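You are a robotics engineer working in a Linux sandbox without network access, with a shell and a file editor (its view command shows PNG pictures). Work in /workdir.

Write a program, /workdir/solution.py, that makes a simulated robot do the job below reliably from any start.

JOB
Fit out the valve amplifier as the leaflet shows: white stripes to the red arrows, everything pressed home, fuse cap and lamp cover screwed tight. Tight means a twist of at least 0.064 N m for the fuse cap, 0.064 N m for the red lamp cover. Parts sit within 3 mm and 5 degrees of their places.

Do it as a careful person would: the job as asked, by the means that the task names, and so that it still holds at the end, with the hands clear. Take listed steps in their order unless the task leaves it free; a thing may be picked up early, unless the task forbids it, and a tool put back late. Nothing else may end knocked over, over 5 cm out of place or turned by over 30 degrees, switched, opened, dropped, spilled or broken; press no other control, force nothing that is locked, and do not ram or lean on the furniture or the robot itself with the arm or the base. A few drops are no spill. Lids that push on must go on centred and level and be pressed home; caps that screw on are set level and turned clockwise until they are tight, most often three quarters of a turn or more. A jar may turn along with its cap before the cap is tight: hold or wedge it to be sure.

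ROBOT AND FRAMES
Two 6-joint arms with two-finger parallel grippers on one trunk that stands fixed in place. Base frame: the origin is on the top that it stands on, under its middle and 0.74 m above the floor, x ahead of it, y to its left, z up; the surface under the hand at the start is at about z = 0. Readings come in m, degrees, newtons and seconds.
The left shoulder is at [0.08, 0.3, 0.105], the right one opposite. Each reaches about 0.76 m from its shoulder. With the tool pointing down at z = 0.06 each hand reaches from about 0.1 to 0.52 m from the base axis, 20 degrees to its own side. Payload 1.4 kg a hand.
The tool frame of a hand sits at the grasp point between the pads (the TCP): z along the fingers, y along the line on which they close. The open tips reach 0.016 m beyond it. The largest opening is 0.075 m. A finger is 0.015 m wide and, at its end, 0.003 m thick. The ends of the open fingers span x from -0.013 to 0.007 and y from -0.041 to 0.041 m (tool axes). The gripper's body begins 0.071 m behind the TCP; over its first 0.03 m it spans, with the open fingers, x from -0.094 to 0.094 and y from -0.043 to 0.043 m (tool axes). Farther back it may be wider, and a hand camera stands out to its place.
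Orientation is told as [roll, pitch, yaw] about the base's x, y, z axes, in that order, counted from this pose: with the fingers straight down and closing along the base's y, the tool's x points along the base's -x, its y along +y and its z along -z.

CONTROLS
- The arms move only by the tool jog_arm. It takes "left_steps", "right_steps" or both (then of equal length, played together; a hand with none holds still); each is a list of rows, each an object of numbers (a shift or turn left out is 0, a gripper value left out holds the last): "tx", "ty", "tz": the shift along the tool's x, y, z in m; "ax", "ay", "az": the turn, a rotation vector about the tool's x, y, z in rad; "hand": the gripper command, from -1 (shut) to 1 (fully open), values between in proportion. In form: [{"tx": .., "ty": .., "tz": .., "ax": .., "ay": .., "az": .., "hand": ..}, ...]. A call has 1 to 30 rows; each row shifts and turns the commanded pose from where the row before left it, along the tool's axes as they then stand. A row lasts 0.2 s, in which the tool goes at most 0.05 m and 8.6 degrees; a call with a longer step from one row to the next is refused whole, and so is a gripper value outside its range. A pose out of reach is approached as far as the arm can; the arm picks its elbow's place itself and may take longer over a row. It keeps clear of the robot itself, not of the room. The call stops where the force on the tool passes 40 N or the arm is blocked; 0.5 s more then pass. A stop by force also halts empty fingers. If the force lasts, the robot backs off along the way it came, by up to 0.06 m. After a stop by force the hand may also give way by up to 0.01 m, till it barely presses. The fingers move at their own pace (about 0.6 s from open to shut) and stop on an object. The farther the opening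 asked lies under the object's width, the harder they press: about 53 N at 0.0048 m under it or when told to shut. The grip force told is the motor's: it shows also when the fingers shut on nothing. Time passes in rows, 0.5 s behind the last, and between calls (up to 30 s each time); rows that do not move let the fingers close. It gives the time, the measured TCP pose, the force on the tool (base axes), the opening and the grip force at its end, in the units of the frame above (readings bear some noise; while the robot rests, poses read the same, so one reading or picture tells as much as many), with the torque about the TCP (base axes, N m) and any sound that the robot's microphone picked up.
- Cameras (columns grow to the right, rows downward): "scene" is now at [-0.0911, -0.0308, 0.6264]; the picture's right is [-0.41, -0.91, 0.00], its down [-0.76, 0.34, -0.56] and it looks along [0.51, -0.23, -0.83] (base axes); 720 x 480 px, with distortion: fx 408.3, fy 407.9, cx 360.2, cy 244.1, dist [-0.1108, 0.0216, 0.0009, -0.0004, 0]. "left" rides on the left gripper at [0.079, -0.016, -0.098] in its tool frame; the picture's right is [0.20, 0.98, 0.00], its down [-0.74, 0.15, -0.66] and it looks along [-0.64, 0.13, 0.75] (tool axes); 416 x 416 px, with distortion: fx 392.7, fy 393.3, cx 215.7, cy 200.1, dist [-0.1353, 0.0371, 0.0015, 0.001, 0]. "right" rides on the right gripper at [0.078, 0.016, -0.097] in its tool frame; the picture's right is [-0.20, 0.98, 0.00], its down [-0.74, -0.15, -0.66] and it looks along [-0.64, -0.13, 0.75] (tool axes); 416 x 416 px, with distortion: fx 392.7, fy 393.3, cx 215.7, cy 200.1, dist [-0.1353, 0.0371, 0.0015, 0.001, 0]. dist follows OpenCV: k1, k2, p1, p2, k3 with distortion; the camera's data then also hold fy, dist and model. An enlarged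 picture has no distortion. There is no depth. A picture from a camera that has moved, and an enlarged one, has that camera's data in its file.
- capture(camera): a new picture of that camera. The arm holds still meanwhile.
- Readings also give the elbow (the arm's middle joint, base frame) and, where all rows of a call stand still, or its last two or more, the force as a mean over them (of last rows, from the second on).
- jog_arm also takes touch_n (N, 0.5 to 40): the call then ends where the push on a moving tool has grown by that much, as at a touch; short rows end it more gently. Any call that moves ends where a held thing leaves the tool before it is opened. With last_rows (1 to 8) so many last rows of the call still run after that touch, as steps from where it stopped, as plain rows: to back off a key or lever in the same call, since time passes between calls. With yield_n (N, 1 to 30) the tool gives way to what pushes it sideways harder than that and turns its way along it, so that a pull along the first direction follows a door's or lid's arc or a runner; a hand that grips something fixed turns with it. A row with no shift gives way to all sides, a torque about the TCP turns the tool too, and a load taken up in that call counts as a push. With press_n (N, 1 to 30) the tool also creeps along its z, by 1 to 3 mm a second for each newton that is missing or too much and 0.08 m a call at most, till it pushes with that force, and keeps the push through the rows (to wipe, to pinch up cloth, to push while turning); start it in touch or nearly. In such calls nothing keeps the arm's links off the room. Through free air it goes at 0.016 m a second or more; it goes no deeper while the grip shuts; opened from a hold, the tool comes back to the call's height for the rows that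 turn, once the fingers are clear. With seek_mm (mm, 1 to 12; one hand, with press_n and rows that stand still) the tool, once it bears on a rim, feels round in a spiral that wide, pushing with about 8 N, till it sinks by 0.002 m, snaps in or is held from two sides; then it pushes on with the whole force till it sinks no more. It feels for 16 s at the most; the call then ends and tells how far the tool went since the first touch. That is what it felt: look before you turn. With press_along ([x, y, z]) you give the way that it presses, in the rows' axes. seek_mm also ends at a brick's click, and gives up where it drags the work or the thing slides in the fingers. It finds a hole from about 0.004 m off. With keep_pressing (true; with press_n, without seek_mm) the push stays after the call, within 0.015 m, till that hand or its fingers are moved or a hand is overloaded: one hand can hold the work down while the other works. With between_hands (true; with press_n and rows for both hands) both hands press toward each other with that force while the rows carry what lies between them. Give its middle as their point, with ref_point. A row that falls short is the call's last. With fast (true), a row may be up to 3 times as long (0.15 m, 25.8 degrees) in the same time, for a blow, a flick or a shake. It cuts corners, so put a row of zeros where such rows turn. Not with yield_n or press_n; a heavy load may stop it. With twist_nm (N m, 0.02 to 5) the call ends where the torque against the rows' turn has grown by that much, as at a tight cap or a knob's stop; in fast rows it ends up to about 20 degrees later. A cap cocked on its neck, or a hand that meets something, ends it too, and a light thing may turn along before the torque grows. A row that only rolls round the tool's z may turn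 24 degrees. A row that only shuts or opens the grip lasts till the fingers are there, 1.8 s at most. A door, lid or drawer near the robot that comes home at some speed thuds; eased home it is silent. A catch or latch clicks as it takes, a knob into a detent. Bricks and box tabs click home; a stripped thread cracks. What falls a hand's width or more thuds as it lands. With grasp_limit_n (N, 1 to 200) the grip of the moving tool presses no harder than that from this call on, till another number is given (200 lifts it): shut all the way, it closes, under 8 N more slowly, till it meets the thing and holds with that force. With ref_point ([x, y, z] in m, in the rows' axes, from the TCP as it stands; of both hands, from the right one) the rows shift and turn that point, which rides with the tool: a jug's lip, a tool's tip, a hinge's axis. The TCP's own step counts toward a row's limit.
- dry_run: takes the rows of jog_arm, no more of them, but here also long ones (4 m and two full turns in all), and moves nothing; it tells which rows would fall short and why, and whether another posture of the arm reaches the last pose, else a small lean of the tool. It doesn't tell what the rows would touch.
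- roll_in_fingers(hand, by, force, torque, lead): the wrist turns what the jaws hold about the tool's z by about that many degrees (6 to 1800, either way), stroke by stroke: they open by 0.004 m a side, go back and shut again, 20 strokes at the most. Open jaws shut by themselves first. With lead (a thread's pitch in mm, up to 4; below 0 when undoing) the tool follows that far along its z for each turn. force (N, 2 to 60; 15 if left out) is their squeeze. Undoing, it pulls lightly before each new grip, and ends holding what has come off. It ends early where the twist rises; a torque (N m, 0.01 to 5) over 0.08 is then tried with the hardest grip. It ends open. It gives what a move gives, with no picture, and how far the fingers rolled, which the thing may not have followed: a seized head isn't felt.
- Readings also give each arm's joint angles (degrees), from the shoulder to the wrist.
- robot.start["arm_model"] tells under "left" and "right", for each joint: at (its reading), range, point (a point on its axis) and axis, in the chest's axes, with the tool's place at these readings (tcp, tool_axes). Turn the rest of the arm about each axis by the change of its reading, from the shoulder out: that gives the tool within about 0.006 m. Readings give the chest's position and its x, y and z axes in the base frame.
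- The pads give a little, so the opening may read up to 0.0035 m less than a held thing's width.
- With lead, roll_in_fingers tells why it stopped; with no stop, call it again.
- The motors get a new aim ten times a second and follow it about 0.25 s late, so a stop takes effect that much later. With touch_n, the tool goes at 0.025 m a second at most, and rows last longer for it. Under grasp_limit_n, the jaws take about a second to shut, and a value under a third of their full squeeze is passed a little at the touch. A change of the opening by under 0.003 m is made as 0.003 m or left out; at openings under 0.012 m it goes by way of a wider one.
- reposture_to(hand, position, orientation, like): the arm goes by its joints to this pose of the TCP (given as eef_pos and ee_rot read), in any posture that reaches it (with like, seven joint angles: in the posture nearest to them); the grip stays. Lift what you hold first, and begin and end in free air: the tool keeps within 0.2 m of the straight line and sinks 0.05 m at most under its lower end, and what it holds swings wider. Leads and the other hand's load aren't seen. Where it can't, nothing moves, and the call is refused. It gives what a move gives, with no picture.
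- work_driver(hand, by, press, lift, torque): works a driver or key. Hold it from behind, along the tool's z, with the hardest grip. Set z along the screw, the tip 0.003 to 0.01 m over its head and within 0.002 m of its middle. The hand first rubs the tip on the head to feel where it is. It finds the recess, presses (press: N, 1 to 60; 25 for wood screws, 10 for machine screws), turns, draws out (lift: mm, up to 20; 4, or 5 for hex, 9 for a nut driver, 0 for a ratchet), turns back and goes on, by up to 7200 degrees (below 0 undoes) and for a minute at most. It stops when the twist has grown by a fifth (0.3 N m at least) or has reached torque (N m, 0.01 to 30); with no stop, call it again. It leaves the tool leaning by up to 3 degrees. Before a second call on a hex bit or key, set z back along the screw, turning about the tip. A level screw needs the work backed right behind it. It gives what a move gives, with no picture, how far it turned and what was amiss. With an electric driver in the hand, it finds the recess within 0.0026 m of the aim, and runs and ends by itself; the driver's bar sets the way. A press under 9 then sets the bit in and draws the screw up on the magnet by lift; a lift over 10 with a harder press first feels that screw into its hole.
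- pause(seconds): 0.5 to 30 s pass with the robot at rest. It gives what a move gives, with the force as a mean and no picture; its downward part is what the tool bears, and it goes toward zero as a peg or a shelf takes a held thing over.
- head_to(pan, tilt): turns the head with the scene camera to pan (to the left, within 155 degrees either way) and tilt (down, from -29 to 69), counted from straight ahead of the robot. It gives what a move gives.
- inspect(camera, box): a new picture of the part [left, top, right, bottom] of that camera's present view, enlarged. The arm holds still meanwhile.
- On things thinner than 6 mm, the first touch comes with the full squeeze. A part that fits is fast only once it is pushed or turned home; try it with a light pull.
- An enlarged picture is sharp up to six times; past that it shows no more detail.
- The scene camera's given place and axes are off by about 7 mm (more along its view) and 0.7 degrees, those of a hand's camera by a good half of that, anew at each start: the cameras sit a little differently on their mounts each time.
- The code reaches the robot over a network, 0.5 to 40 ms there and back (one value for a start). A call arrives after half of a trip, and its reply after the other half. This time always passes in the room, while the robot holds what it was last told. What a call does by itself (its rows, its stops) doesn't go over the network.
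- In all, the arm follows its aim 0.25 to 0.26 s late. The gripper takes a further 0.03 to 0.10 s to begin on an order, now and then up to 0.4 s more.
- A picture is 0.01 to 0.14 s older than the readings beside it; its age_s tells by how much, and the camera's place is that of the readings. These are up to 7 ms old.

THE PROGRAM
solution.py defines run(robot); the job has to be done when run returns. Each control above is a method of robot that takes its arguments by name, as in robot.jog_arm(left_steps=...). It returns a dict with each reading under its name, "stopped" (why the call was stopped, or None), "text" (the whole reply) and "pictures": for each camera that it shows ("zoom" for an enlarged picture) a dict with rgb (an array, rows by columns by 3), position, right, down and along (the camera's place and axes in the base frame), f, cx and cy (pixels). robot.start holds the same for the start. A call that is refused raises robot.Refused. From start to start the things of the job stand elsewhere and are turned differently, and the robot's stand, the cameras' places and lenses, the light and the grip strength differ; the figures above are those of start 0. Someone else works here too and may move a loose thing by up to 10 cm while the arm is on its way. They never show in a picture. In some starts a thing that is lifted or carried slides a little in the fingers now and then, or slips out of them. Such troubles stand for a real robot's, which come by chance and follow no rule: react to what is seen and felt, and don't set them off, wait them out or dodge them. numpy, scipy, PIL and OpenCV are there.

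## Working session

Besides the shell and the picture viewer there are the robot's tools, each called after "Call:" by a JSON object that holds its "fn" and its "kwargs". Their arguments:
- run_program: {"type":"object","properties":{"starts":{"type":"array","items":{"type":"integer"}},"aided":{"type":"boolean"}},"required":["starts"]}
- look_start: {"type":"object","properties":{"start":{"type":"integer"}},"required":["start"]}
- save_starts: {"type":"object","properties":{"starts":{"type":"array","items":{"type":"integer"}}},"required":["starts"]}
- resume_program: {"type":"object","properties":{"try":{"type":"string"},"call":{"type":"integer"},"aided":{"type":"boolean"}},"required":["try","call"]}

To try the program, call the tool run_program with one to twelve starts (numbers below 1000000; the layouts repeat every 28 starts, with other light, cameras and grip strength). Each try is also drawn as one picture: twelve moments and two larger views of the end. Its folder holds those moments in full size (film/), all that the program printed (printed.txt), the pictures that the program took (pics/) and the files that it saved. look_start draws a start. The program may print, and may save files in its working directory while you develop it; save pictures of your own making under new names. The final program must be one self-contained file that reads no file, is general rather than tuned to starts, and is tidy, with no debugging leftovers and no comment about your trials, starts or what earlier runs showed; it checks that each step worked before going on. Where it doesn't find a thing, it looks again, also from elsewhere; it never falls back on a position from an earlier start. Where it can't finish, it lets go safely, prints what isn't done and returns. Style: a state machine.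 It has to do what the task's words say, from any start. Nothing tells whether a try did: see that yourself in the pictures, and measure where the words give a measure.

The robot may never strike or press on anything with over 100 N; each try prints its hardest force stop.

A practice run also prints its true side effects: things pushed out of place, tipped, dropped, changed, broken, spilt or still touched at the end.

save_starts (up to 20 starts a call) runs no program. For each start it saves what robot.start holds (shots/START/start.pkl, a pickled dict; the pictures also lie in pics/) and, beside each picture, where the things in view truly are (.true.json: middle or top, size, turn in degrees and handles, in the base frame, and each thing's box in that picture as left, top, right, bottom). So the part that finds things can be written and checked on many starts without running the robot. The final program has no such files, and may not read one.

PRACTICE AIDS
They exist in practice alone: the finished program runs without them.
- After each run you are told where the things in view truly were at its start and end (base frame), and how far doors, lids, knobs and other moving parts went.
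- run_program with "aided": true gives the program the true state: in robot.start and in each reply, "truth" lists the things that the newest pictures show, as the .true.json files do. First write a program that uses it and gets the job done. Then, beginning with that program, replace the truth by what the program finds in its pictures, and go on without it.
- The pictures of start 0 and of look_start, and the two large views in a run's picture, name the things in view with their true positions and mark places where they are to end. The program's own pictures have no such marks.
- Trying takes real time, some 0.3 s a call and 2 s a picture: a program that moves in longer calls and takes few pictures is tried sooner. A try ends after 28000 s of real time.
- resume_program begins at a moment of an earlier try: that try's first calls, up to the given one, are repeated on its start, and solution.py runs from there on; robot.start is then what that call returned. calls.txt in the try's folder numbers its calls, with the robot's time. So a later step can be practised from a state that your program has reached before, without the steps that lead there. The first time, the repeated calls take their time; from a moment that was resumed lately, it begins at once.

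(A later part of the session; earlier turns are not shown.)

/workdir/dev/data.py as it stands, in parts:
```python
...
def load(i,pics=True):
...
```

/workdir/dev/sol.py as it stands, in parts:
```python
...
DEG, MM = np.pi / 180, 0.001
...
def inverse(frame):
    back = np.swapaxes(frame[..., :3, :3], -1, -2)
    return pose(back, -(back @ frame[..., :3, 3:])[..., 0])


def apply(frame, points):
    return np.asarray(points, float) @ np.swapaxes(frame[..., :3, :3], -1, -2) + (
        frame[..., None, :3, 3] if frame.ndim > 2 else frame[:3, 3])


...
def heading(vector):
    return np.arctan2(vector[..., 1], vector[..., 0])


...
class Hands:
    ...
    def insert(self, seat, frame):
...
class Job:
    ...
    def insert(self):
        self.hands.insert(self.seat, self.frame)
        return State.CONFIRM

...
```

View /workdir/runs/028_start7/film.png

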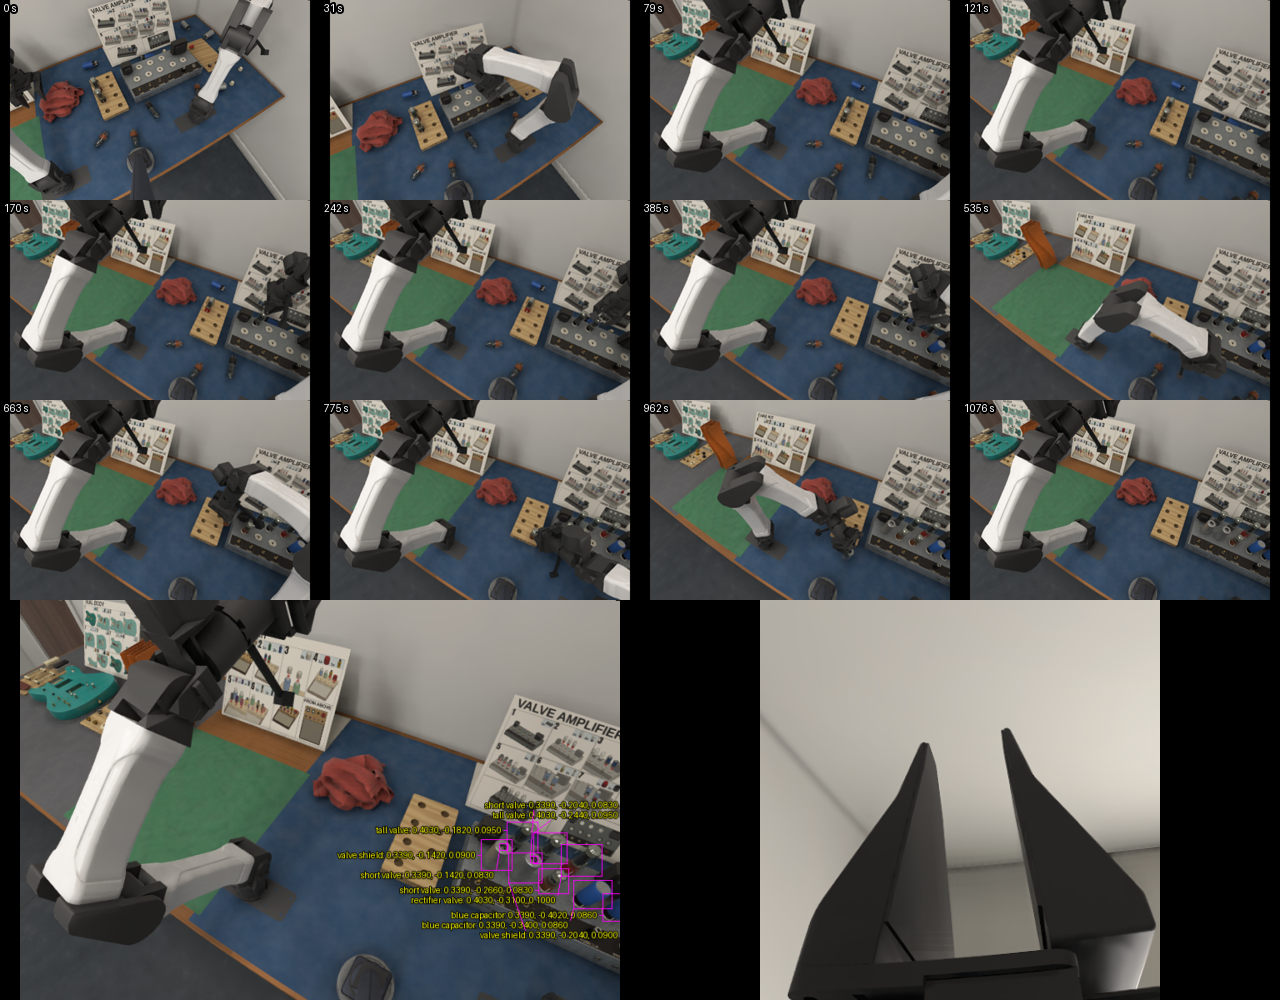

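```bash
cd /workdir; cat src/40_space.py; python3 - <<'E'
import pickle,numpy as np,sys
sys.path.insert(0,'dev')
from sol import *
np.set_printoptions(precision=1,suppress=True)
d=pickle.load(open('runs/028_start7/m/120.pkl','rb'))
print(d['chassis'][:3,3]*1000, heading(d['chassis'][:3,0])/DEG)
for n,f,q,fit in d['parts']:
    if not fit: print(n,apply(inverse(d['chassis']),f[:3,3])*1000,f[:3,3]*1000,f[:3,2],round(q,2))
E
```

```text
# ----------------------------------------------------------------------------
# Obstacles, the arm's own shape, and routes between postures
# ----------------------------------------------------------------------------

FAR, FLOOR_GIVE = 0.06, 0.002
TIP_Z, FINGER_EDGE_X = 0.016, 0.007


@dataclass
class Solid:
    """A box, or a cylinder round its z, given by the pose of its middle and its half sizes."""

    frame: np.ndarray
    half: np.ndarray
    is_round: bool = False

    def distance(self, points):
        local = abs((points - self.frame[:3, 3]) @ self.frame[:3, :3])
        if self.is_round:
            beyond = np.stack([np.hypot(local[..., 0], local[..., 1]), local[..., 2]], -1) - self.half[1:]
        else:
            beyond = local - self.half
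        return np.linalg.norm(np.maximum(beyond, 0), axis=-1) + np.minimum(beyond.max(-1), 0)

    def corners(self):
        if self.is_round:
            outline = [(np.cos(a), np.sin(a), z) for a in np.arange(16) * np.pi / 8 for z in (-1, 1)]
        else:
            outline = list(itertools.product((-1, 1), repeat=3))
        return apply(self.frame, outline * self.half)


def box(frame, low, high):
    return Solid(frame @ pose(place=np.add(low, high) / 2), np.subtract(high, low) / 2)


def cylinder(frame, radius, bottom, top, centre=(0.0, 0.0)):
    return Solid(frame @ pose(place=(*centre, (bottom + top) / 2)), np.array([radius, radius, (top - bottom) / 2]), True)


def rod(start, end, radius):
    return cylinder(along_axis(np.subtract(end, start), start), radius, 0, np.linalg.norm(np.subtract(end, start)))


def gaps(solids, centres, radii, floor=True):
    """The least distance, up to FAR, between the solids and each set of spheres."""
    flat, radii = centres.reshape(-1, 3), np.broadcast_to(radii, centres.shape[:-1]).ravel()
    least = np.minimum(flat[:, 2] - radii + FLOOR_GIVE, FAR) if floor else np.full(len(flat), FAR)
    x, y, z = np.ascontiguousarray(flat.T)
    low, high, reach = flat.min(0, initial=np.inf), flat.max(0, initial=-np.inf), radii + FAR
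    for solid in solids:
        middle, extent = solid.frame[:3, 3], abs(solid.frame[:3, :3]) @ solid.half
        if np.all((middle + extent + 2 * FAR > low) & (middle - extent - 2 * FAR < high)):
            near = np.flatnonzero((abs(x - middle[0]) < extent[0] + reach) & (abs(y - middle[1]) < extent[1] + reach)
                                  & (abs(z - middle[2]) < extent[2] + reach))
            least[near] = np.minimum(least[near], solid.distance(flat[near]) - radii[near])
    return least.reshape(centres.shape[:-1]).min(-1)


def finger_back(z):
    """How far the finger's slanted edge reaches along the tool's x."""
    return np.interp(z, (-0.058, -0.04, TIP_Z), (-0.095, -0.058, -0.007))


def finger_thickness(z):
    return np.interp(z, (-0.058, -0.02, TIP_Z), (0.028, 0.012, 0.003))


def hand_spheres(side, opening):
    """Spheres (x, y, z, radius) that fill the hand, in the tool's frame."""
    spheres = []
    for z in (0.0145, 0.008, 0.0, -0.01, -0.022, -0.036, -0.052):
        thickness = finger_thickness(z)
        radius = min(thickness / 2, 0.006)
        for x in np.linspace(FINGER_EDGE_X - radius, finger_back(z) + radius, 2 if z > 0 else 3 if z > -0.03 else 4):
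            for out in {radius, thickness - radius}:
                spheres += [(x, sign * (opening / 2 + out), z, radius) for sign in (-1, 1)]
    spheres += [(x, y, -0.076, 0.016) for x in (-0.084, -0.059, -0.034, -0.009) for y in (-0.031, 0, 0.031)]
    spheres += [(-0.044, 0, z, 0.032) for z in (-0.11, -0.145)] + [(-0.085, 0, -0.102, 0.018)]
    spheres += [(x, -0.016 * SIDES[side] * (x + 0.02) / 0.1, -0.122, 0.01) for x in (0.0, 0.025, 0.05)]
    return np.array(spheres + [(0.085, -0.016 * SIDES[side], -0.109, 0.022)])


LINK_SPHERES = [np.array(spheres) for spheres in (
    [(0, 0, 0.18, 0.048), (0, 0, UPPER_ARM, 0.06)],
    [(0.03, 0, 0.05, 0.058)] + [(x, 0, 0.06, 0.042) for x in (0.09, 0.15, 0.2)],
    [(0, 0, 0, 0.045), (0.05, 0, -0.02, 0.04), (0.06, 0, -0.065, 0.045), (0, 0, -WRIST_DROP, 0.036)])]
KEEP_OFF = [(rod(start, end, 0), distances) for start, end, distances in (
    ((0.06, 0.3, 0), (0.06, 0.3, 0.105), (0.139, 0, 0.082)), ((0.06, 0.22, -0.02), (0.06, 0.38, -0.02), (0.142, 0, 0.087)),
    ((0.06, -0.3, 0), (0.06, -0.3, 0.105), (0.139, 0, 0.082)), ((0.06, -0.22, -0.02), (0.06, -0.38, -0.02), (0.142, 0.163, 0.087)),
    ((0, 0, -0.1), (0, 0, 0), (0.147, 0, 0)), ((0, 0, 0.15), (-0.1, 0, 0.57), (0, 0.095, 0)))]


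def arm_spheres(side, joints, on_tool):
    """Centres and radii of the spheres of the arm's links and of those that ride on the tool."""
    frames = link_frames(side, np.reshape(joints, (-1, 6)))
    sets = LINK_SPHERES + [on_tool]
    centres = [apply(frame, spheres[..., :3]) for frame, spheres in zip(frames[:3] + frames[-1:], sets)]
    return np.concatenate(centres, -2), np.concatenate([spheres[..., 3].ravel()[:spheres.shape[-2]] for spheres in sets])


def own_arm_gaps(side, joints):
    """How far palm, knuckles and camera are from where the robot would stop them: near the upper arm, an arm's foot or the mast."""
    upper, *_, tool = link_frames(side, np.reshape(joints, (-1, 6)))
    points = [(-0.035, 0, -0.055), (-0.01, 0, -0.08), (0.085, -0.016 * SIDES[side], -0.109)]
    least = rod((0, 0, 0), (0, 0, UPPER_ARM), 0).distance(apply(inverse(upper) @ tool, points)) - (0.11, 0, 0.062)
    points = apply(tool, points) * (1, SIDES[side], 1)
    for bar, keep_off in KEEP_OFF:
        least = np.minimum(least, bar.distance(points) - keep_off)
    return least.min(-1)


def arm_solids(side, joints):
    """The arm and its hand, without the fingers."""
    upper, fore, wrist, _, tool = link_frames(side, joints)
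    lens = (0.085, -0.016 * SIDES[side], -0.109)
    return [rod(upper[:3, 3], fore[:3, 3], 0.045), rod(apply(fore, (-0.06, 0, 0.03)), apply(fore, (0.07, 0, 0.03)), 0.065),
            rod(apply(fore, (0, 0, 0.06)), wrist[:3, 3], 0.045), box(wrist, (-0.045, -0.045, -0.11), (0.105, 0.045, 0.045)),
            box(tool, (-0.1, -0.047, -0.095), (0.008, 0.047, -0.058)), cylinder(tool, 0.033, -0.17, -0.09, (-0.044, 0)),
            rod(apply(tool, (-0.02, 0, -0.122)), apply(tool, lens), 0.009), box(tool @ pose(place=lens), [-0.02] * 3, [0.02] * 3)]


def idle_arm(side, joints):
    """The space that the other arm has to keep out of."""
    return [Solid(solid.frame, solid.half + 0.025, solid.is_round) for solid in arm_solids(side, joints)]


def finger_corners(tool, opening):
    """The corner points of each of the two fingers."""
    corners = np.array([(x, opening / 2 + out, z) for z in (TIP_Z, -0.04, -0.058)
                        for x, out in ((FINGER_EDGE_X, 0), (FINGER_EDGE_X, finger_thickness(z)), (finger_back(z), 0))])
    return [apply(tool, corners * (1, sign, 1)) for sign in (-1, 1)]


class Screens:
    """Convex bodies, given by their corners, that hide what is behind them."""

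    def __init__(self, bodies):
        self.planes = [np.unique(ConvexHull(corners).equations.round(7), axis=0) for corners in bodies]
        self.middles = np.reshape([corners.mean(0) for corners in bodies], (-1, 3))
        self.radii = np.array([np.linalg.norm(corners - corners.mean(0), axis=1).max() for corners in bodies])

    def hide(self, eye, points):
        rays = np.reshape(points, (-1, 3)) - eye
        hidden = np.zeros(len(rays), bool)
        if len(rays):
            way, distances = unit(rays.mean(0)), np.linalg.norm(self.middles - eye, axis=1)
            apart = np.arccos(np.clip(unit(self.middles - eye) @ way, -1, 1)) - np.arcsin(np.minimum(self.radii / distances, 1))
            for index in np.flatnonzero((apart < np.arccos(min((unit(rays) @ way).min(), 1))) | (distances < self.radii)):
                planes = self.planes[index]
                start, slope = planes[:, :3] @ eye + planes[:, 3], rays @ planes[:, :3].T
                if start.max() > 0 and not np.any((start > 0) & (start + slope.min(0) > 0)):
                    reach = -start / np.where(abs(slope) < 1e-12, 1e-12, slope)
                    hidden |= np.where(slope < 0, reach, 0).max(1) < np.where(slope >= 0, reach, 1).min(1).clip(max=0.995)
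        return hidden.reshape(np.shape(points)[:-1])


def trunk_solids():
    solids = [cylinder(pose(), 0.056, -0.1, 0.03), rod((0, 0, 0), (-0.01, 0, 0.2), 0.035), rod((0, 0, 0.15), (-0.1, 0, 0.57), 0.035)]
    for root in (pose(place=arm_root(side) * (1, 1, 0)) for side in SIDES):
        solids += [cylinder(root, 0.047, 0, 0.14), box(root, (-0.039, -0.104, -0.1), (0.039, 0.104, 0.002))]
    return solids


def sweep(start, end):
    """The size of a joint move, roughly in rows at the plain pace."""
    return np.max(abs(end - start) / (np.array([6, 6, 6.5, 8, 8, 8]) * DEG), axis=-1)


class Router:
    """Finds routes for one arm, with what rides on its tool, among solids."""

    ROOM, RANGE = 0.022, (JOINT_LOW + 7 * DEG, JOINT_HIGH - 7 * DEG)

    def __init__(self, side, solids, on_tool):
        self.side, self.solids, self.on_tool = side, solids, on_tool

    def all_gaps(self, joints):
        """How far the arm is from the solids, from losing its way, and from where the robot might stop it as too near to itself."""
        return np.array([gaps(self.solids, *arm_spheres(self.side, joints, self.on_tool)), wrist_room(joints), own_arm_gaps(self.side, joints)])

    def gaps(self, joints):
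        """The least gap; nearness to the robot itself is no danger, and is made to count for little."""
        solid, wrist, own = self.all_gaps(joints)
        return np.min([solid, wrist, np.maximum(own, 0.0025 + 0.1 * own)], 0)

    def ways_out(self, joints):
        """Postures above this one and nearer to the shoulder."""
        tool = tool_pose(self.side, joints)
        inward = unit((arm_root(self.side) - tool[:3, 3]) * (1, 1, 0))
        shifts = [UP * up + inward * back for up, back in ((0.03, 0), (0.07, 0), (0.12, 0), (0.07, 0.04), (0.13, 0.06), (0.19, 0.1))]
        found = joints_for(self.side, np.array([shifted(tool, shift) for shift in shifts + [-0.06 * tool[:3, 2]]]))
        raised = [joints - np.array([0, bend, 0, 0, 0, 0]) * DEG for bend in (8, 18, 32)]
        folded = [np.r_[joints[0], np.array([-20, 100, 60, 90]) * DEG, joints[5]]]
        return np.clip(np.concatenate([found[~np.isnan(found).any(1)], raised, folded]), *self.RANGE)

    def route(self, start, goal):
        """Postures from the start to the goal, joined by free straight joint moves."""
        ends = np.array([start, goal])
        end_gaps, end_places = self.all_gaps(ends)[:, None] - 0.0015, tool_pose(self.side, ends)[:, :3, 3]

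        def is_free(first, second):
            joints = np.linspace(first, second, 2 + int(4 * sweep(first, second)))
            away = np.linalg.norm(tool_pose(self.side, joints)[:, None, :3, 3] - end_places, axis=-1)
            return np.all(self.all_gaps(joints) >= np.minimum(self.ROOM, (end_gaps + 0.2 * np.maximum(away - 0.02, 0)).min(-1)))

        if is_free(start, goal):
            return ends
        nodes = np.concatenate([ends, self.ways_out(start), self.ways_out(goal)])
        chance = np.random.default_rng(0)
        blocked = np.zeros((2, 2), bool)
        for _ in range(4):
            blocked = np.pad(blocked, (0, len(nodes) - len(blocked)))
            lengths, checked = sweep(nodes[:, None], nodes) + 1, set()
            for _ in range(120):
                length, before = dijkstra(np.where(blocked, 0, lengths), indices=0, return_predecessors=True)
                if np.isinf(length[1]):
                    break
                chain = [1]
                while chain[-1]:
                    chain.append(before[chain[-1]])
                for edge in zip(chain, chain[1:]):
                    if edge not in checked and not is_free(*nodes[list(edge)]):
                        blocked[edge] = blocked[edge[::-1]] = True
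                        break
                    checked.add(edge)
                else:
                    return nodes[chain[::-1]]
            more = np.clip(nodes[chance.integers(len(nodes), size=60)] + chance.normal(0, 14 * DEG, (60, 6)), *self.RANGE)
            nodes = np.concatenate([nodes, more[np.argsort(-self.gaps(more), kind="stable")[:12]]])
        raise Trouble("no free route")

    def rows(self, route):
        """A posture for each row: quick in open space, slow near things, near the joints' ends, round corners and at both ends."""
        rows = []
        for first, second in zip(route, route[1:]):
            joints = np.linspace(first, second, 3 + int(4 * sweep(first, second)))
            tools = tool_pose(self.side, joints)
            steps = step_between(tools[:-1], tools[1:])
            pace = np.interp(minimum_filter1d(self.gaps(joints), 5)[1:], (0.005, 0.025, FAR), (0.45, 1.0, 2.0))
            pace = np.minimum(pace, np.interp(joint_margin(joints[1:]), (3 * DEG, 9 * DEG), (0.8, 2.0)))
            times = np.maximum(np.linalg.norm(steps[:, :3], axis=1) / 0.047, np.linalg.norm(steps[:, 3:], axis=1) / (9 * DEG))
            done = np.cumsum(times) - times / 2
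            pace = np.minimum(pace, np.sqrt(0.25 + 1.2 * np.minimum(done, times.sum() - done)))
            clock = np.r_[0, np.cumsum(np.maximum(times / pace, 1e-6))]
            ticks = np.linspace(0, clock[-1], 1 + int(np.ceil(clock[-1])))[1:]
            rows += list(first + np.interp(ticks, clock, np.linspace(0, 1, len(clock)))[:, None] * (second - first))
        return np.array(rows)
[ 350.3 -268.2    0. ] 1.6349374940743824
red lamp cover [  95.7 -265.2   18.6] [ 453.6 -530.6   18.6] [-0.1  1.  -0.2] 0.8
cream knob [145.4 -97.8  -0.2] [ 498.4 -361.8   -0.2] [-0.  0.  1.] 0.87
cream knob [   7.  -411.5    0.3] [ 369.  -679.3    0.3] [0. 0. 1.] 0.73
cream knob [-169.  -409.7    1.5] [ 193.  -682.6    1.5] [-0.  0.  1.] 0.71
cream knob [-223.1 -296.9    2.2] [ 135.7 -571.4    2.2] [0. 0. 1.] 0.69
valve shield [329.4 204.4  16.7] [673.7 -54.5  16.7] [-1. -0.  0.] 0.38
pilot bulb [ -70.3 -415.1   -0.3] [ 291.8 -685.2   -0.3] [0. 0. 1.] 0.59
fuse cap [ 148.4 -177.9   -1.1] [ 503.7 -441.9   -1.1] [-0.  0.  1.] 0.75
white fuse [ -73.  -260.4    7.6] [ 284.7 -530.7    7.6] [0. 0. 1.] 0.74
```

```bash
cd /workdir; python3 - <<'E'
import pickle,numpy as np,sys
sys.path.insert(0,'dev')
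from sol import *
np.set_printoptions(precision=1,suppress=True)
L=pickle.load(open('dev/layouts.pkl','rb'))
d=L[7]
for n,f in d['parts']: print(n,apply(inverse(d['chassis']),f[:3,3])*1000)
print(apply(inverse(d['chassis']),d['leaflet'][:3,3]))
print([len(L[i]['parts']) for i in range(28)])
E
grep -n "=== valve shield\|survey\|search\|GIVE" runs/028_start7/log.txt | cut -c1-200; cat src/50_parts.py
```

```text
white fuse [ -72.5 -260.     8. ]
pilot bulb [ -67.5 -412.    -0. ]
tall valve [-11.5 319.    8. ]
tall valve [-111.7  142.5   15. ]
rectifier valve [ 50.5 319.    7. ]
blue capacitor [157.2  54.   17. ]
blue capacitor [241.3 275.6  17. ]
short valve [-139.2 -126.    14.7]
short valve [-203.1  254.1   14.7]
short valve [-167.8  355.4   14.7]
valve shield [ 328.5 -340.2   18. ]
valve shield [ 128.4 -389.5   18. ]
valve shield [-218.4 -239.6   18. ]
red lamp cover [  96.  -265.4   18.1]
cream knob [146.5 -98.    0.5]
cream knob [-168.5 -408.     0.5]
cream knob [-219.5 -294.     0.5]
cream knob [   8.5 -409.     0.5]
fuse cap [ 148.5 -177.    -0. ]
[0.2 0.  0. ]
[19, 18, 19, 19, 18, 19, 19, 19, 19, 19, 18, 18, 19, 19, 19, 19, 19, 19, 19, 19, 17, 19, 19, 19, 19, 19, 19, 19]
3:  44 survey cpu 27.2 [('rectifier valve', 1), ('cream knob', 2), ('valve shield', 1), ('pilot bulb', 1), ('fuse cap', 1)] unseen 997
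4:  73 search cpu 1.3 [('rectifier valve', 1), ('cream knob', 1), ('valve shield', 1), ('pilot bulb', 1), ('fuse cap', 1)] unseen 864
5:  76 search cpu 1.1 [('rectifier valve', 1), ('cream knob', 1), ('pilot bulb', 1), ('fuse cap', 1)] unseen 743
6:  79 search cpu 1.2 [('rectifier valve', 1), ('cream knob', 1), ('pilot bulb', 1)] unseen 668
7:  82 search cpu 0.9 [('rectifier valve', 1)] unseen 597
8:  86 search cpu 0.8 [('rectifier valve', 1)] unseen 545
9:  89 search cpu 0.5 [('rectifier valve', 1)] unseen 496
10:  95 search cpu 0.5 [('rectifier valve', 1)] unseen 428
11: 102 search cpu 0.7 [('rectifier valve', 1)] unseen 416
12: 104    GIVE UP valve shield [104.5 299.4  39.6]
13: 104 search cpu 3.1 [('rectifier valve', 1), ('valve shield', 1)] unseen 471
14: 109 search cpu 0.7 [('rectifier valve', 1), ('valve shield', 1)] unseen 392
15: 112 search cpu 0.6 [('rectifier valve', 1), ('valve shield', 1)] unseen 370
16: 115 search cpu 0.8 [('rectifier valve', 1), ('valve shield', 1)] unseen 360
17: 118 search cpu 0.8 [('rectifier valve', 1), ('valve shield', 1)] unseen 348
18: 124 search cpu 1.2 [('rectifier valve', 1), ('valve shield', 1)] unseen 243
19: 126 search cpu 0.6 [('rectifier valve', 1), ('valve shield', 1)] unseen 209
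20: 128 search cpu 1.0 [('rectifier valve', 1), ('valve shield', 1)] unseen 194
21: 128 search cpu 0.3 [('rectifier valve', 1), ('valve shield', 1)] unseen 140
23: 132    GIVE UP valve shield [-77.2 282.6  39.9]
400: 810 choose cpu 6.6 === valve shield at [-210.4 -208.1   17.3] stands 0 may_seat 1 cost 2.6 right
412: 840 choose cpu 6.3 === valve shield at [-261.1 -374.5   35. ] stands 1 may_seat 1 cost 0.6 right
434: 901 choose cpu 5.0 === valve shield at [ 292.3 -344.7   18.4] stands 0 may_seat 1 cost 9.2 right
447: 935 choose cpu 4.8 === valve shield at [-139.   397.4   17.5] stands 0 may_seat 1 cost 2.0 left
458: 965 choose cpu 4.3 === valve shield at [-168.3  248.1   35. ] stands 1 may_seat 1 cost 0.6 right


# ----------------------------------------------------------------------------
# The parts and the bench
# ----------------------------------------------------------------------------

@dataclass(eq=False)
class Kind:
    """A sort of part, round about its z, with the foot at z = 0. The tables are in mm.

    body:     (height, radius) along its outside
    look:     (height, radius, colour) along the surface that shows, each colour for the stretch up to there
    mark:     colour and height of the patch by which it is spotted
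    holds:    the heights at which it can be pinched
    stripe:   the heights between which its white stripe lies
    """

    name: str
    count: int
    body: list
    look: list
    mark: tuple
    holds: tuple
    stripe: tuple = None

    def __post_init__(self):
        self.heights, self.radii = np.array(self.body).T * MM
        self.length, self.radius = self.heights[-1], self.radii.max()
        self.least = 0.42 if self.stripe else 0.5 if self.length > 0.05 else 0.55

    def radius_at(self, height):
        return np.interp(height, self.heights, self.radii)


def valve(name, count, colour, base_top, glass, plates, holds):
    """A valve: pins, a striped base, and clear glass with grey plates and a silvered dome inside."""
    low, high, radius = plates
    top = glass[-1][0]
    look = [(2, 0, None), (2, 9.8, None), (14, 9.8, "grey" if colour == "black" else None), (14, 14, colour), (base_top, 14, colour),
            (base_top, 5, None), (low, 5, None), (low, radius, "grey"), (high, radius, "grey"), (high, 5, "grey"), (top - 9, 5, None),
            (top - 9, 10, None), (top - 4, 8, "grey"), (top - 2, 0, "grey"), (base_top, 14, None)]
    look += [(height, width - 0.4, "glass") for height, width in glass]
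    return Kind(name, count, [(0, 10), (13.9, 10), (14, 14.2), (base_top, 14.2)] + glass, look, (colour, 24), holds,
                (17, base_top - 2))


TALL = valve("tall valve", 2, "black", 33, [(37, 16), (90, 16), (97, 12), (100, 5)], (43, 81, 10.5), (52, 66, 80))
RECTIFIER = valve("rectifier valve", 1, "red", 36, [(78, 19), (96, 13), (106, 12.5), (112, 5)], (47, 92, 9.5), (26, 76, 103))
SHORT = valve("short valve", 3, "brown", 33, [(35, 13.6), (67, 13.6), (73, 10), (76, 4)], (43, 58, 9.5), (25, 46, 58))
CAPACITOR = Kind("blue capacitor", 2, [(0, 10), (13.9, 10), (14, 14.2), (27.9, 14.2), (28, 17), (80, 17), (82, 15)],
                 [(2, 0, None), (2, 9.8, None), (14, 9.8, None), (14, 14.2, "black"), (28, 14.2, "black"), (28, 16, "blue"),
                  (29, 17, "blue"), (80, 17, "blue"), (82, 15, "blue"), (82, 13.5, "blue"), (82, 0, "metal")], ("blue", 55),
                 (42, 56, 70), (16, 26))
SHIELD = Kind("valve shield", 3, [(0, 17.5), (68, 17.2), (70, 15.5)],
              [(68, 0, None), (68, 16.3, "grey"), (0, 16.5, "inside"), (0, 17.5, "steel"), (68, 17.2, "steel"), (70, 15.5, "steel"),
               (70, 7.5, "steel"), (70, 0, "inside")], ("pale", 35), (22, 40, 56))
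KNOB = Kind("cream knob", 4, [(0, 11.5), (2.9, 11.5), (3, 9.6), (17, 8.3)],
            [(9, 0, None), (9, 3, None), (0, 3, None), (0, 11.5, "cream"), (3, 11.5, "cream"), (3, 9.6, "cream"),
             (16, 8.4, "cream"), (17, 7.6, "cream"), (17, 0, "cream")], ("cream", 10), (9, 12))
COVER = Kind("red lamp cover", 1, [(0, 10), (10, 10), (14, 8.3), (19, 7.8), (23, 5.3), (25, 1)],
             [(20, 0, None), (20, 7, "dark"), (0, 7, "dark"), (0, 9.8, "red"), (10, 9.6, "red"), (14, 8.2, "red"),
              (19, 7.7, "red"), (22, 6.2, "red"), (24, 3.8, "red"), (25, 0, "red")], ("red", 12), (7, 16))
CAP = Kind("fuse cap", 1, [(0, 10), (18, 10)],
           [(15, 0, None), (15, 7, "black"), (0, 7, "black"), (0, 9.7, "black"), (16, 9.5, "black"), (18, 8, "black"), (18, 0, "black")],
           ("black", 9), (9, 13))
BULB = Kind("pilot bulb", 1, [(0, 4.3), (12, 4.3), (22, 4.6), (26, 2)],
            [(0, 0, None), (0, 4.3, "brass"), (12, 4.3, "brass"), (14, 4.6, "cream"), (22, 4.6, "cream"), (24.8, 3.2, "cream"),
             (26, 0, "cream")], ("cream", 20), (19,))
FUSE = Kind("white fuse", 1, [(0, 3), (32, 3)],
            [(0, 0, None), (0, 3.1, "grey"), (6, 3.1, "grey"), (6, 2.9, None), (26, 2.9, "pale"), (26, 3.1, None), (32, 3.1, "grey"),
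             (32, 0, "grey")], ("pale", 22), (27,))
KINDS = [CAPACITOR, SHORT, RECTIFIER, COVER, KNOB, SHIELD, BULB, TALL, CAP, FUSE]

FUSE_IN_STAND = Kind("fuse in its stand", 1, [(0, 9), (12, 9), (12.1, 3), (32, 3)],
                     [(0, 9, None), (12, 9, "dark"), (12, 4, "dark"), (12, 2.9, None), (26, 2.9, "pale"), (26, 3.1, None),
                      (32, 3.1, "grey"), (32, 0, "grey")], None, ())
FUSE_POST = Kind("fuse holder", 1, [(0, 9.5), (24, 6.6)],
                 [(0, 9.5, None), (17.5, 9.5, "black"), (17.5, 6.6, "black"), (23, 6.6, None), (24, 6.2, "steel"), (24, 3.5, "steel"),
                  (24, 0, "black")], None, ())
LAMP_POST = Kind("lamp holder", 1, [(0, 9.5), (12, 6.5)],
                 [(0, 9.5, None), (6, 9.5, "steel"), (6, 6.5, "steel"), (12, 6.5, "steel"), (12, 0, "steel")], None, ())
SOCKET = Kind("valve socket", 8, [(0, 15.8), (3.5, 15.8)], [], None, ())
SHAFT = Kind("knob shaft", 4, [(0, 5.5), (13, 3)], [], None, ())

STRIPE_ANGLES = np.arange(180) * 2 * DEG


def resting_frame(foot, axis):
    """A frame for a part that has just been found: the raised stripe of a lying valve is mostly to one side."""
    return along_axis(axis, foot, (-1, 0, 0) if abs(axis[2]) > 0.8 else np.cross(UP, axis))


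@dataclass(eq=False)
class Part:
    """A part; the x of its frame points to where its stripe is or most likely is.

    It is fitted if it is to stay in the seat that it is in.
    """

    kind: Kind
    frame: np.ndarray
    quality: float = 0.0
    seat: "Seat" = None
    fitted: bool = False
    oriented: bool = False
    examined: bool = False
    handled: bool = False
    safe: bool = False
    setbacks: int = 0
    shunned: list = field(default_factory=list)
    stripe_seen: bool = False
    no_stripe: np.ndarray = field(default_factory=lambda: np.zeros(len(STRIPE_ANGLES), bool))

    def point(self, height):
        return self.frame[:3, 3] + np.multiply.outer(height, self.frame[:3, 2])

    @property
    def middle(self):
        return self.point(self.kind.length / 2)

    @property
    def stands(self):
        return abs(self.frame[2, 2]) > 0.8

    def move_to(self, foot, axis):
        """Takes a new pose and keeps the spin, unless the part is turned end for end."""
        if axis @ self.frame[:3, 2] > 0:
            self.frame = along_axis(axis, foot, self.frame[:3, 0])
        else:
            self.frame, self.stripe_seen, self.no_stripe = resting_frame(foot, axis), False, np.zeros_like(self.no_stripe)

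    @property
    def sure(self):
        return self.handled or self.quality > self.kind.least

    @property
    def in_rack(self):
        return bool(self.kind.stripe) and self.stands and abs(self.frame[2, 3] - RACK_FOOT) < 0.006

    @property
    def in_stand(self):
        return self.kind is FUSE and self.stands and abs(self.frame[2, 3] - TRAY_TOP) < 0.003

    @property
    def depth(self):
        """How far it has to be drawn straight up to come free."""
        return self.seat.rim - self.seat.level + 0.011 if self.seat else 0.025 * (self.in_rack or self.in_stand)

    def dislike(self, side, joints):
        """A cost for postures near those in which something has gone wrong with this part."""
        return sum(2.5 * np.exp(-(sweep(joints, bad) / 3) ** 2) for arm, bad in self.shunned if arm == side)

    def corners(self):
        return np.concatenate([solid.corners() for solid in self.solids()])

    def solids(self):
        kind = self.kind
        if kind.stripe:
            return [cylinder(self.frame, 0.0142, 0.002, 0.04), cylinder(self.frame, kind.radius, 0.028, kind.length)]
        return [cylinder(self.frame, kind.radius, 0, kind.length)]

    def spheres(self):
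        """Spheres (x, y, z, radius) that fill the part, in its own frame."""
        kind, spheres = self.kind, []
        ball = min(kind.radius / 2, 0.006)
        for height in np.linspace(ball, kind.length - ball, 2 + int(kind.length / 0.022)):
            out = max(kind.radius_at(height) - ball, 0)
            spheres += [(out * x, out * y, height, ball) for x, y, _ in circle(6)]
        return np.array(spheres)


DECK_MIDDLE, DECK_HALF = (0.004, -0.002), (0.095, 0.19)
FUSE_HOLDER, LAMP_HOLDER = (-0.0637, -0.086), (-0.0637, -0.148)
RACK_HALF, RACK_TOP, RACK_FOOT = (0.124, 0.062), 0.022, 0.008
RACK_HOLES = [(x, y) for x in (-0.093, -0.031, 0.031, 0.093) for y in (-0.031, 0.031)]
TRAY_HALF, TRAY_TOP = (0.124, 0.07), 0.008
FUSE_STANDS, STAND_TOP = [(-0.092, 0.04), (-0.092, -0.006)], 0.02
LEAFLET_LEAN, LEAFLET_HEIGHT, LEAFLET_HALF = 30 * DEG, 0.305, 0.21
MAT = (-0.405, -0.5), (0.375, 0.55)


def on_mat(chassis, points, border=0.0):
    flat = apply(inverse(chassis), points)[..., :2]
    return np.all((flat > np.add(MAT[0], border)) & (flat < np.subtract(MAT[1], border)), -1)


def beside(frame, half, points):
    """How far points lie beside a board."""
    return np.linalg.norm(np.maximum(abs(apply(inverse(frame), points)[..., :2]) - half, 0), axis=-1)


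class Bench:
    """The chassis, what stands round it, and the parts that are known."""

    def __init__(self, chassis):
        self.chassis, self.parts = chassis, []
        self.rack, self.tray = chassis @ flat_pose(0.02, 0.288, 0), chassis @ flat_pose(0.02, -0.3, 0)
        self.leaflet = chassis @ flat_pose(0.18, -0.002, 0)

    def move_chassis(self, chassis):
        """Takes a better pose of the chassis, and with it of what is so far only known by it."""
        change, self.chassis = chassis @ inverse(self.chassis), chassis
        self.rack, self.tray, self.leaflet = change @ self.rack, change @ self.tray, change @ self.leaflet

    def fixtures(self):
        """What both hides things and stands in the way."""
        chassis = self.chassis
        sheet = self.leaflet @ pose(axis_turn(1, LEAFLET_LEAN))
        return trunk_solids() + [
            box(chassis @ flat_pose(*DECK_MIDDLE, 0), (-DECK_HALF[0], -DECK_HALF[1], -0.1), (*DECK_HALF, DECK_Z)),
            box(chassis, (0.042, -0.181, 0), (0.087, -0.093, 0.124)), box(chassis, (0.042, 0.131, 0), (0.091, 0.184, 0.105)),
            cylinder(chassis, 0.0095, 0, 0.075, FUSE_HOLDER), cylinder(chassis, 0.0066, 0, 0.081, FUSE_HOLDER),
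            cylinder(chassis, 0.0095, 0, 0.0625, LAMP_HOLDER), cylinder(chassis, 0.0066, 0, 0.069, LAMP_HOLDER),
            box(self.rack, (-RACK_HALF[0], -RACK_HALF[1], -0.1), (*RACK_HALF, RACK_TOP)),
            box(self.tray, (-TRAY_HALF[0], -TRAY_HALF[1], -0.1), (*TRAY_HALF, TRAY_TOP)),
            box(sheet, (0, -LEAFLET_HALF, 0), (0.004, LEAFLET_HALF, LEAFLET_HEIGHT)),
            cylinder(chassis, 0.095, -0.1, 0.03, (0.095, 0.505))]

    def obstacles(self, without=()):
        chassis = self.chassis
        room = [box(chassis, (-1, MAT[0][1] - 0.2, 0), (1, MAT[0][1] - 0.005, 1.5)), box(chassis, (MAT[1][0], -1, 0), (0.6, 1.5, 1.5)),
                box(self.leaflet, (0.06, -LEAFLET_HALF, 0), (0.2, LEAFLET_HALF, 0.1)),
                box(chassis, (0.1, 0.68, 0), (0.4, 1.2, 0.28)), cylinder(chassis, 0.06, 0, 0.075, (0.095, 0.505))]
        room += [cylinder(chassis, 0.003, 0, 0.069, shaft) for shaft in SHAFTS]
        room += [cylinder(self.tray, 0.009, 0, STAND_TOP, stand) for stand in FUSE_STANDS]
        return self.fixtures() + room + [solid for part in self.parts if part not in without for solid in part.solids()]

    def missing(self, kind):
        return kind.count - sum(part.kind is kind and part.sure for part in self.parts)

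    def loose(self, kind=None):
        return [part for part in self.parts if not part.fitted and kind in (None, part.kind)]

    def part_in(self, seat):
        return next((part for part in self.parts if part.seat is seat), None)

    def move_rack(self, rack):
        for part in self.parts:
            if part.in_rack:
                part.frame = rack @ inverse(self.rack) @ part.frame
        self.rack = rack

    def ground(self, sight, pixels):
        """Where the rays of these pixels meet the rack, the tray or the mat."""
        places = sight.picture.on_level(pixels, 0.001)
        for frame, half, top in ((self.tray, TRAY_HALF, TRAY_TOP), (self.rack, RACK_HALF, RACK_TOP)):
            above = sight.picture.on_level(pixels, top + 0.001)
            inside = [np.all(abs(apply(inverse(frame), points)[:, :2]) < np.add(half, 0.002), 1) for points in (above, places)]
            places = np.where(np.any(inside, 0)[:, None], above, places)
        return places

    def ground_cells(self):
        """Points just above all the open ground."""
        cells = apply(self.chassis, level_grid(*np.transpose(MAT), 0.008, 0.015).reshape(-1, 3))
        cells[:, 2] += np.minimum(self.level_at(cells), RACK_TOP)
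        return cells[(gaps(self.fixtures(), cells[:, None], 0.005, floor=False) > 0) & (self.chance_of_parts(cells) > 0)]

    def chance_of_parts(self, points):
        """How likely a part is to be at these places: within an arm's reach, and hardly behind the leaflet."""
        reach = np.min([np.linalg.norm(points - arm_root(side), axis=1) for side in SIDES], 0)
        x, y, _ = apply(inverse(self.leaflet), points).T
        chance = (reach < 0.72) * on_mat(self.chassis, points, 0.015) * np.interp(points[:, 0], (0.03, 0.12), (0.0, 1.0))
        return chance * np.where((x > 0) & (abs(y) < LEAFLET_HALF), 0.1, 1.0)

    def level_at(self, points):
        """The height of the mat, the tray, the rack or the deck at these places."""
        boards = ((self.tray, TRAY_HALF, TRAY_TOP), (self.rack, RACK_HALF, RACK_TOP), (self.chassis @ flat_pose(*DECK_MIDDLE, 0), DECK_HALF, DECK_Z))
        return np.max([top * (beside(frame, half, points) == 0) for frame, half, top in boards], 0)

    def hole_near(self, point):
        """The bottom of the rack's nearest hole."""
        holes = apply(self.rack, np.insert(RACK_HOLES, 2, RACK_FOOT, axis=1))
        return holes[np.argmin(np.linalg.norm(holes - point, axis=1))]

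    def stood(self, kind, place, upright=True):
        """The foot and axis of a part that stands at that place."""
        ground = self.level_at(place)
        ground = RACK_FOOT if kind.stripe and upright and ground == RACK_TOP else ground
        return np.array([*place[:2], ground if upright else ground + kind.length]), UP if upright else -UP

    def rested(self, part, way=1):
        """The foot and axis with which a part rests that is about as it is thought to be, or else the other way round."""
        axis = way * part.frame[:3, 2]
        if part.seat:
            return part.frame[:3, 3], UP
        return self.stood(part.kind, part.middle, axis[2] > 0) if part.stands else self.laid(part.kind, part.middle, heading(axis))

    def laid(self, kind, middles, headings):
        """Feet and axes of a part that has come to lie at these places, maybe with one end up on the tray."""
        level = np.stack([np.cos(headings), np.sin(headings), 0 * headings], -1)
        along = np.union1d(kind.heights, np.linspace(0, kind.length, 9)) - kind.length / 2
        radii = kind.radius_at(along + kind.length / 2)
        off = beside(self.tray, TRAY_HALF, middles[..., None, :] + along[:, None] * level[..., None, :])
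        on_tray = np.where(off < radii, TRAY_TOP + np.sqrt(np.maximum(radii ** 2 - off ** 2, 0)), 0)
        ground = self.level_at(middles)[..., None]
        least = np.maximum(radii + ground * (ground > TRAY_TOP), on_tray)
        rises = np.arange(-12, 12.1, 1.0) * DEG
        middle_z = (least[..., None, :] - rises[:, None] * along).max(-1)
        rise = rises[np.argmin(middle_z + 1e-4 * abs(rises), -1)]
        axes = unit(level + rise[..., None] * UP)
        return middles * (1, 1, 0) + middle_z.min(-1)[..., None] * UP - axes * kind.length / 2, axes


@dataclass(eq=False)
class Seat:
    """A place on the chassis, in the leaflet's step.

    A part's foot has to pass the ledges, of which the first is the rim, finds its way in from as far off as the play,
    and is let go at the level, from where it may still drop. The camera sees both best when the foot is
    as high as the view over the rim. Where there is a slide, the part is slid in aslant from so far off;
    it is below zero if the part has the hole.
    """

    step: int
    kind: Kind
    place: tuple
    ledges: tuple
    level: float
    play: float
    snaps: bool = False
    holder: Kind = None
    view: float = 0.012
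    drop: float = 0.0
    slide: float = 0.0
    slant: float = 12 * DEG
    done: bool = False
    redone: bool = False
    setbacks: int = 0

    @property
    def rim(self):
        return self.ledges[0]

    @property
    def lift(self):
        return self.rim - self.level + self.view

    def frame(self, chassis):
        return chassis @ flat_pose(*self.place, np.pi, self.level)


def leaflet_seats():
    sockets = [(2, TALL, BACK_SOCKETS[0]), (2, TALL, BACK_SOCKETS[1]), (2, RECTIFIER, BACK_SOCKETS[2])]
    sockets += [(3, CAPACITOR, place) for place in FRONT_SOCKETS[3:]] + [(4, SHORT, place) for place in FRONT_SOCKETS[:3]]
    seats = [Seat(step, kind, place, (SOCKET_Z,), 0.045, 0.0013, True, SOCKET) for step, kind, place in sockets]
    seats += [Seat(5, SHIELD, place, (0.045 + SHORT.length, 0.078, SOCKET_Z), 0.055, 0.0013, True) for place in FRONT_SOCKETS[:3]]
    seats += [Seat(6, FUSE, FUSE_HOLDER, (0.081,), 0.063, 0.0005, holder=FUSE_POST, view=0.018, drop=0.006, slide=0.0022),
              Seat(6, BULB, LAMP_HOLDER, (0.069,), 0.057, 0.0007, holder=LAMP_POST, view=0.022, slide=0.0022),
              Seat(7, CAP, FUSE_HOLDER, (0.09, 0.082), 0.078, 0.0007, holder=FUSE_POST, view=0.018),
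              Seat(7, COVER, LAMP_HOLDER, (0.083, 0.07), 0.066, 0.0007, holder=LAMP_POST, view=0.018)]
    return seats + [Seat(8, KNOB, place, (0.0685,), 0.059, 0.001, True, SHAFT, slide=-0.0022) for place in SHAFTS]
```

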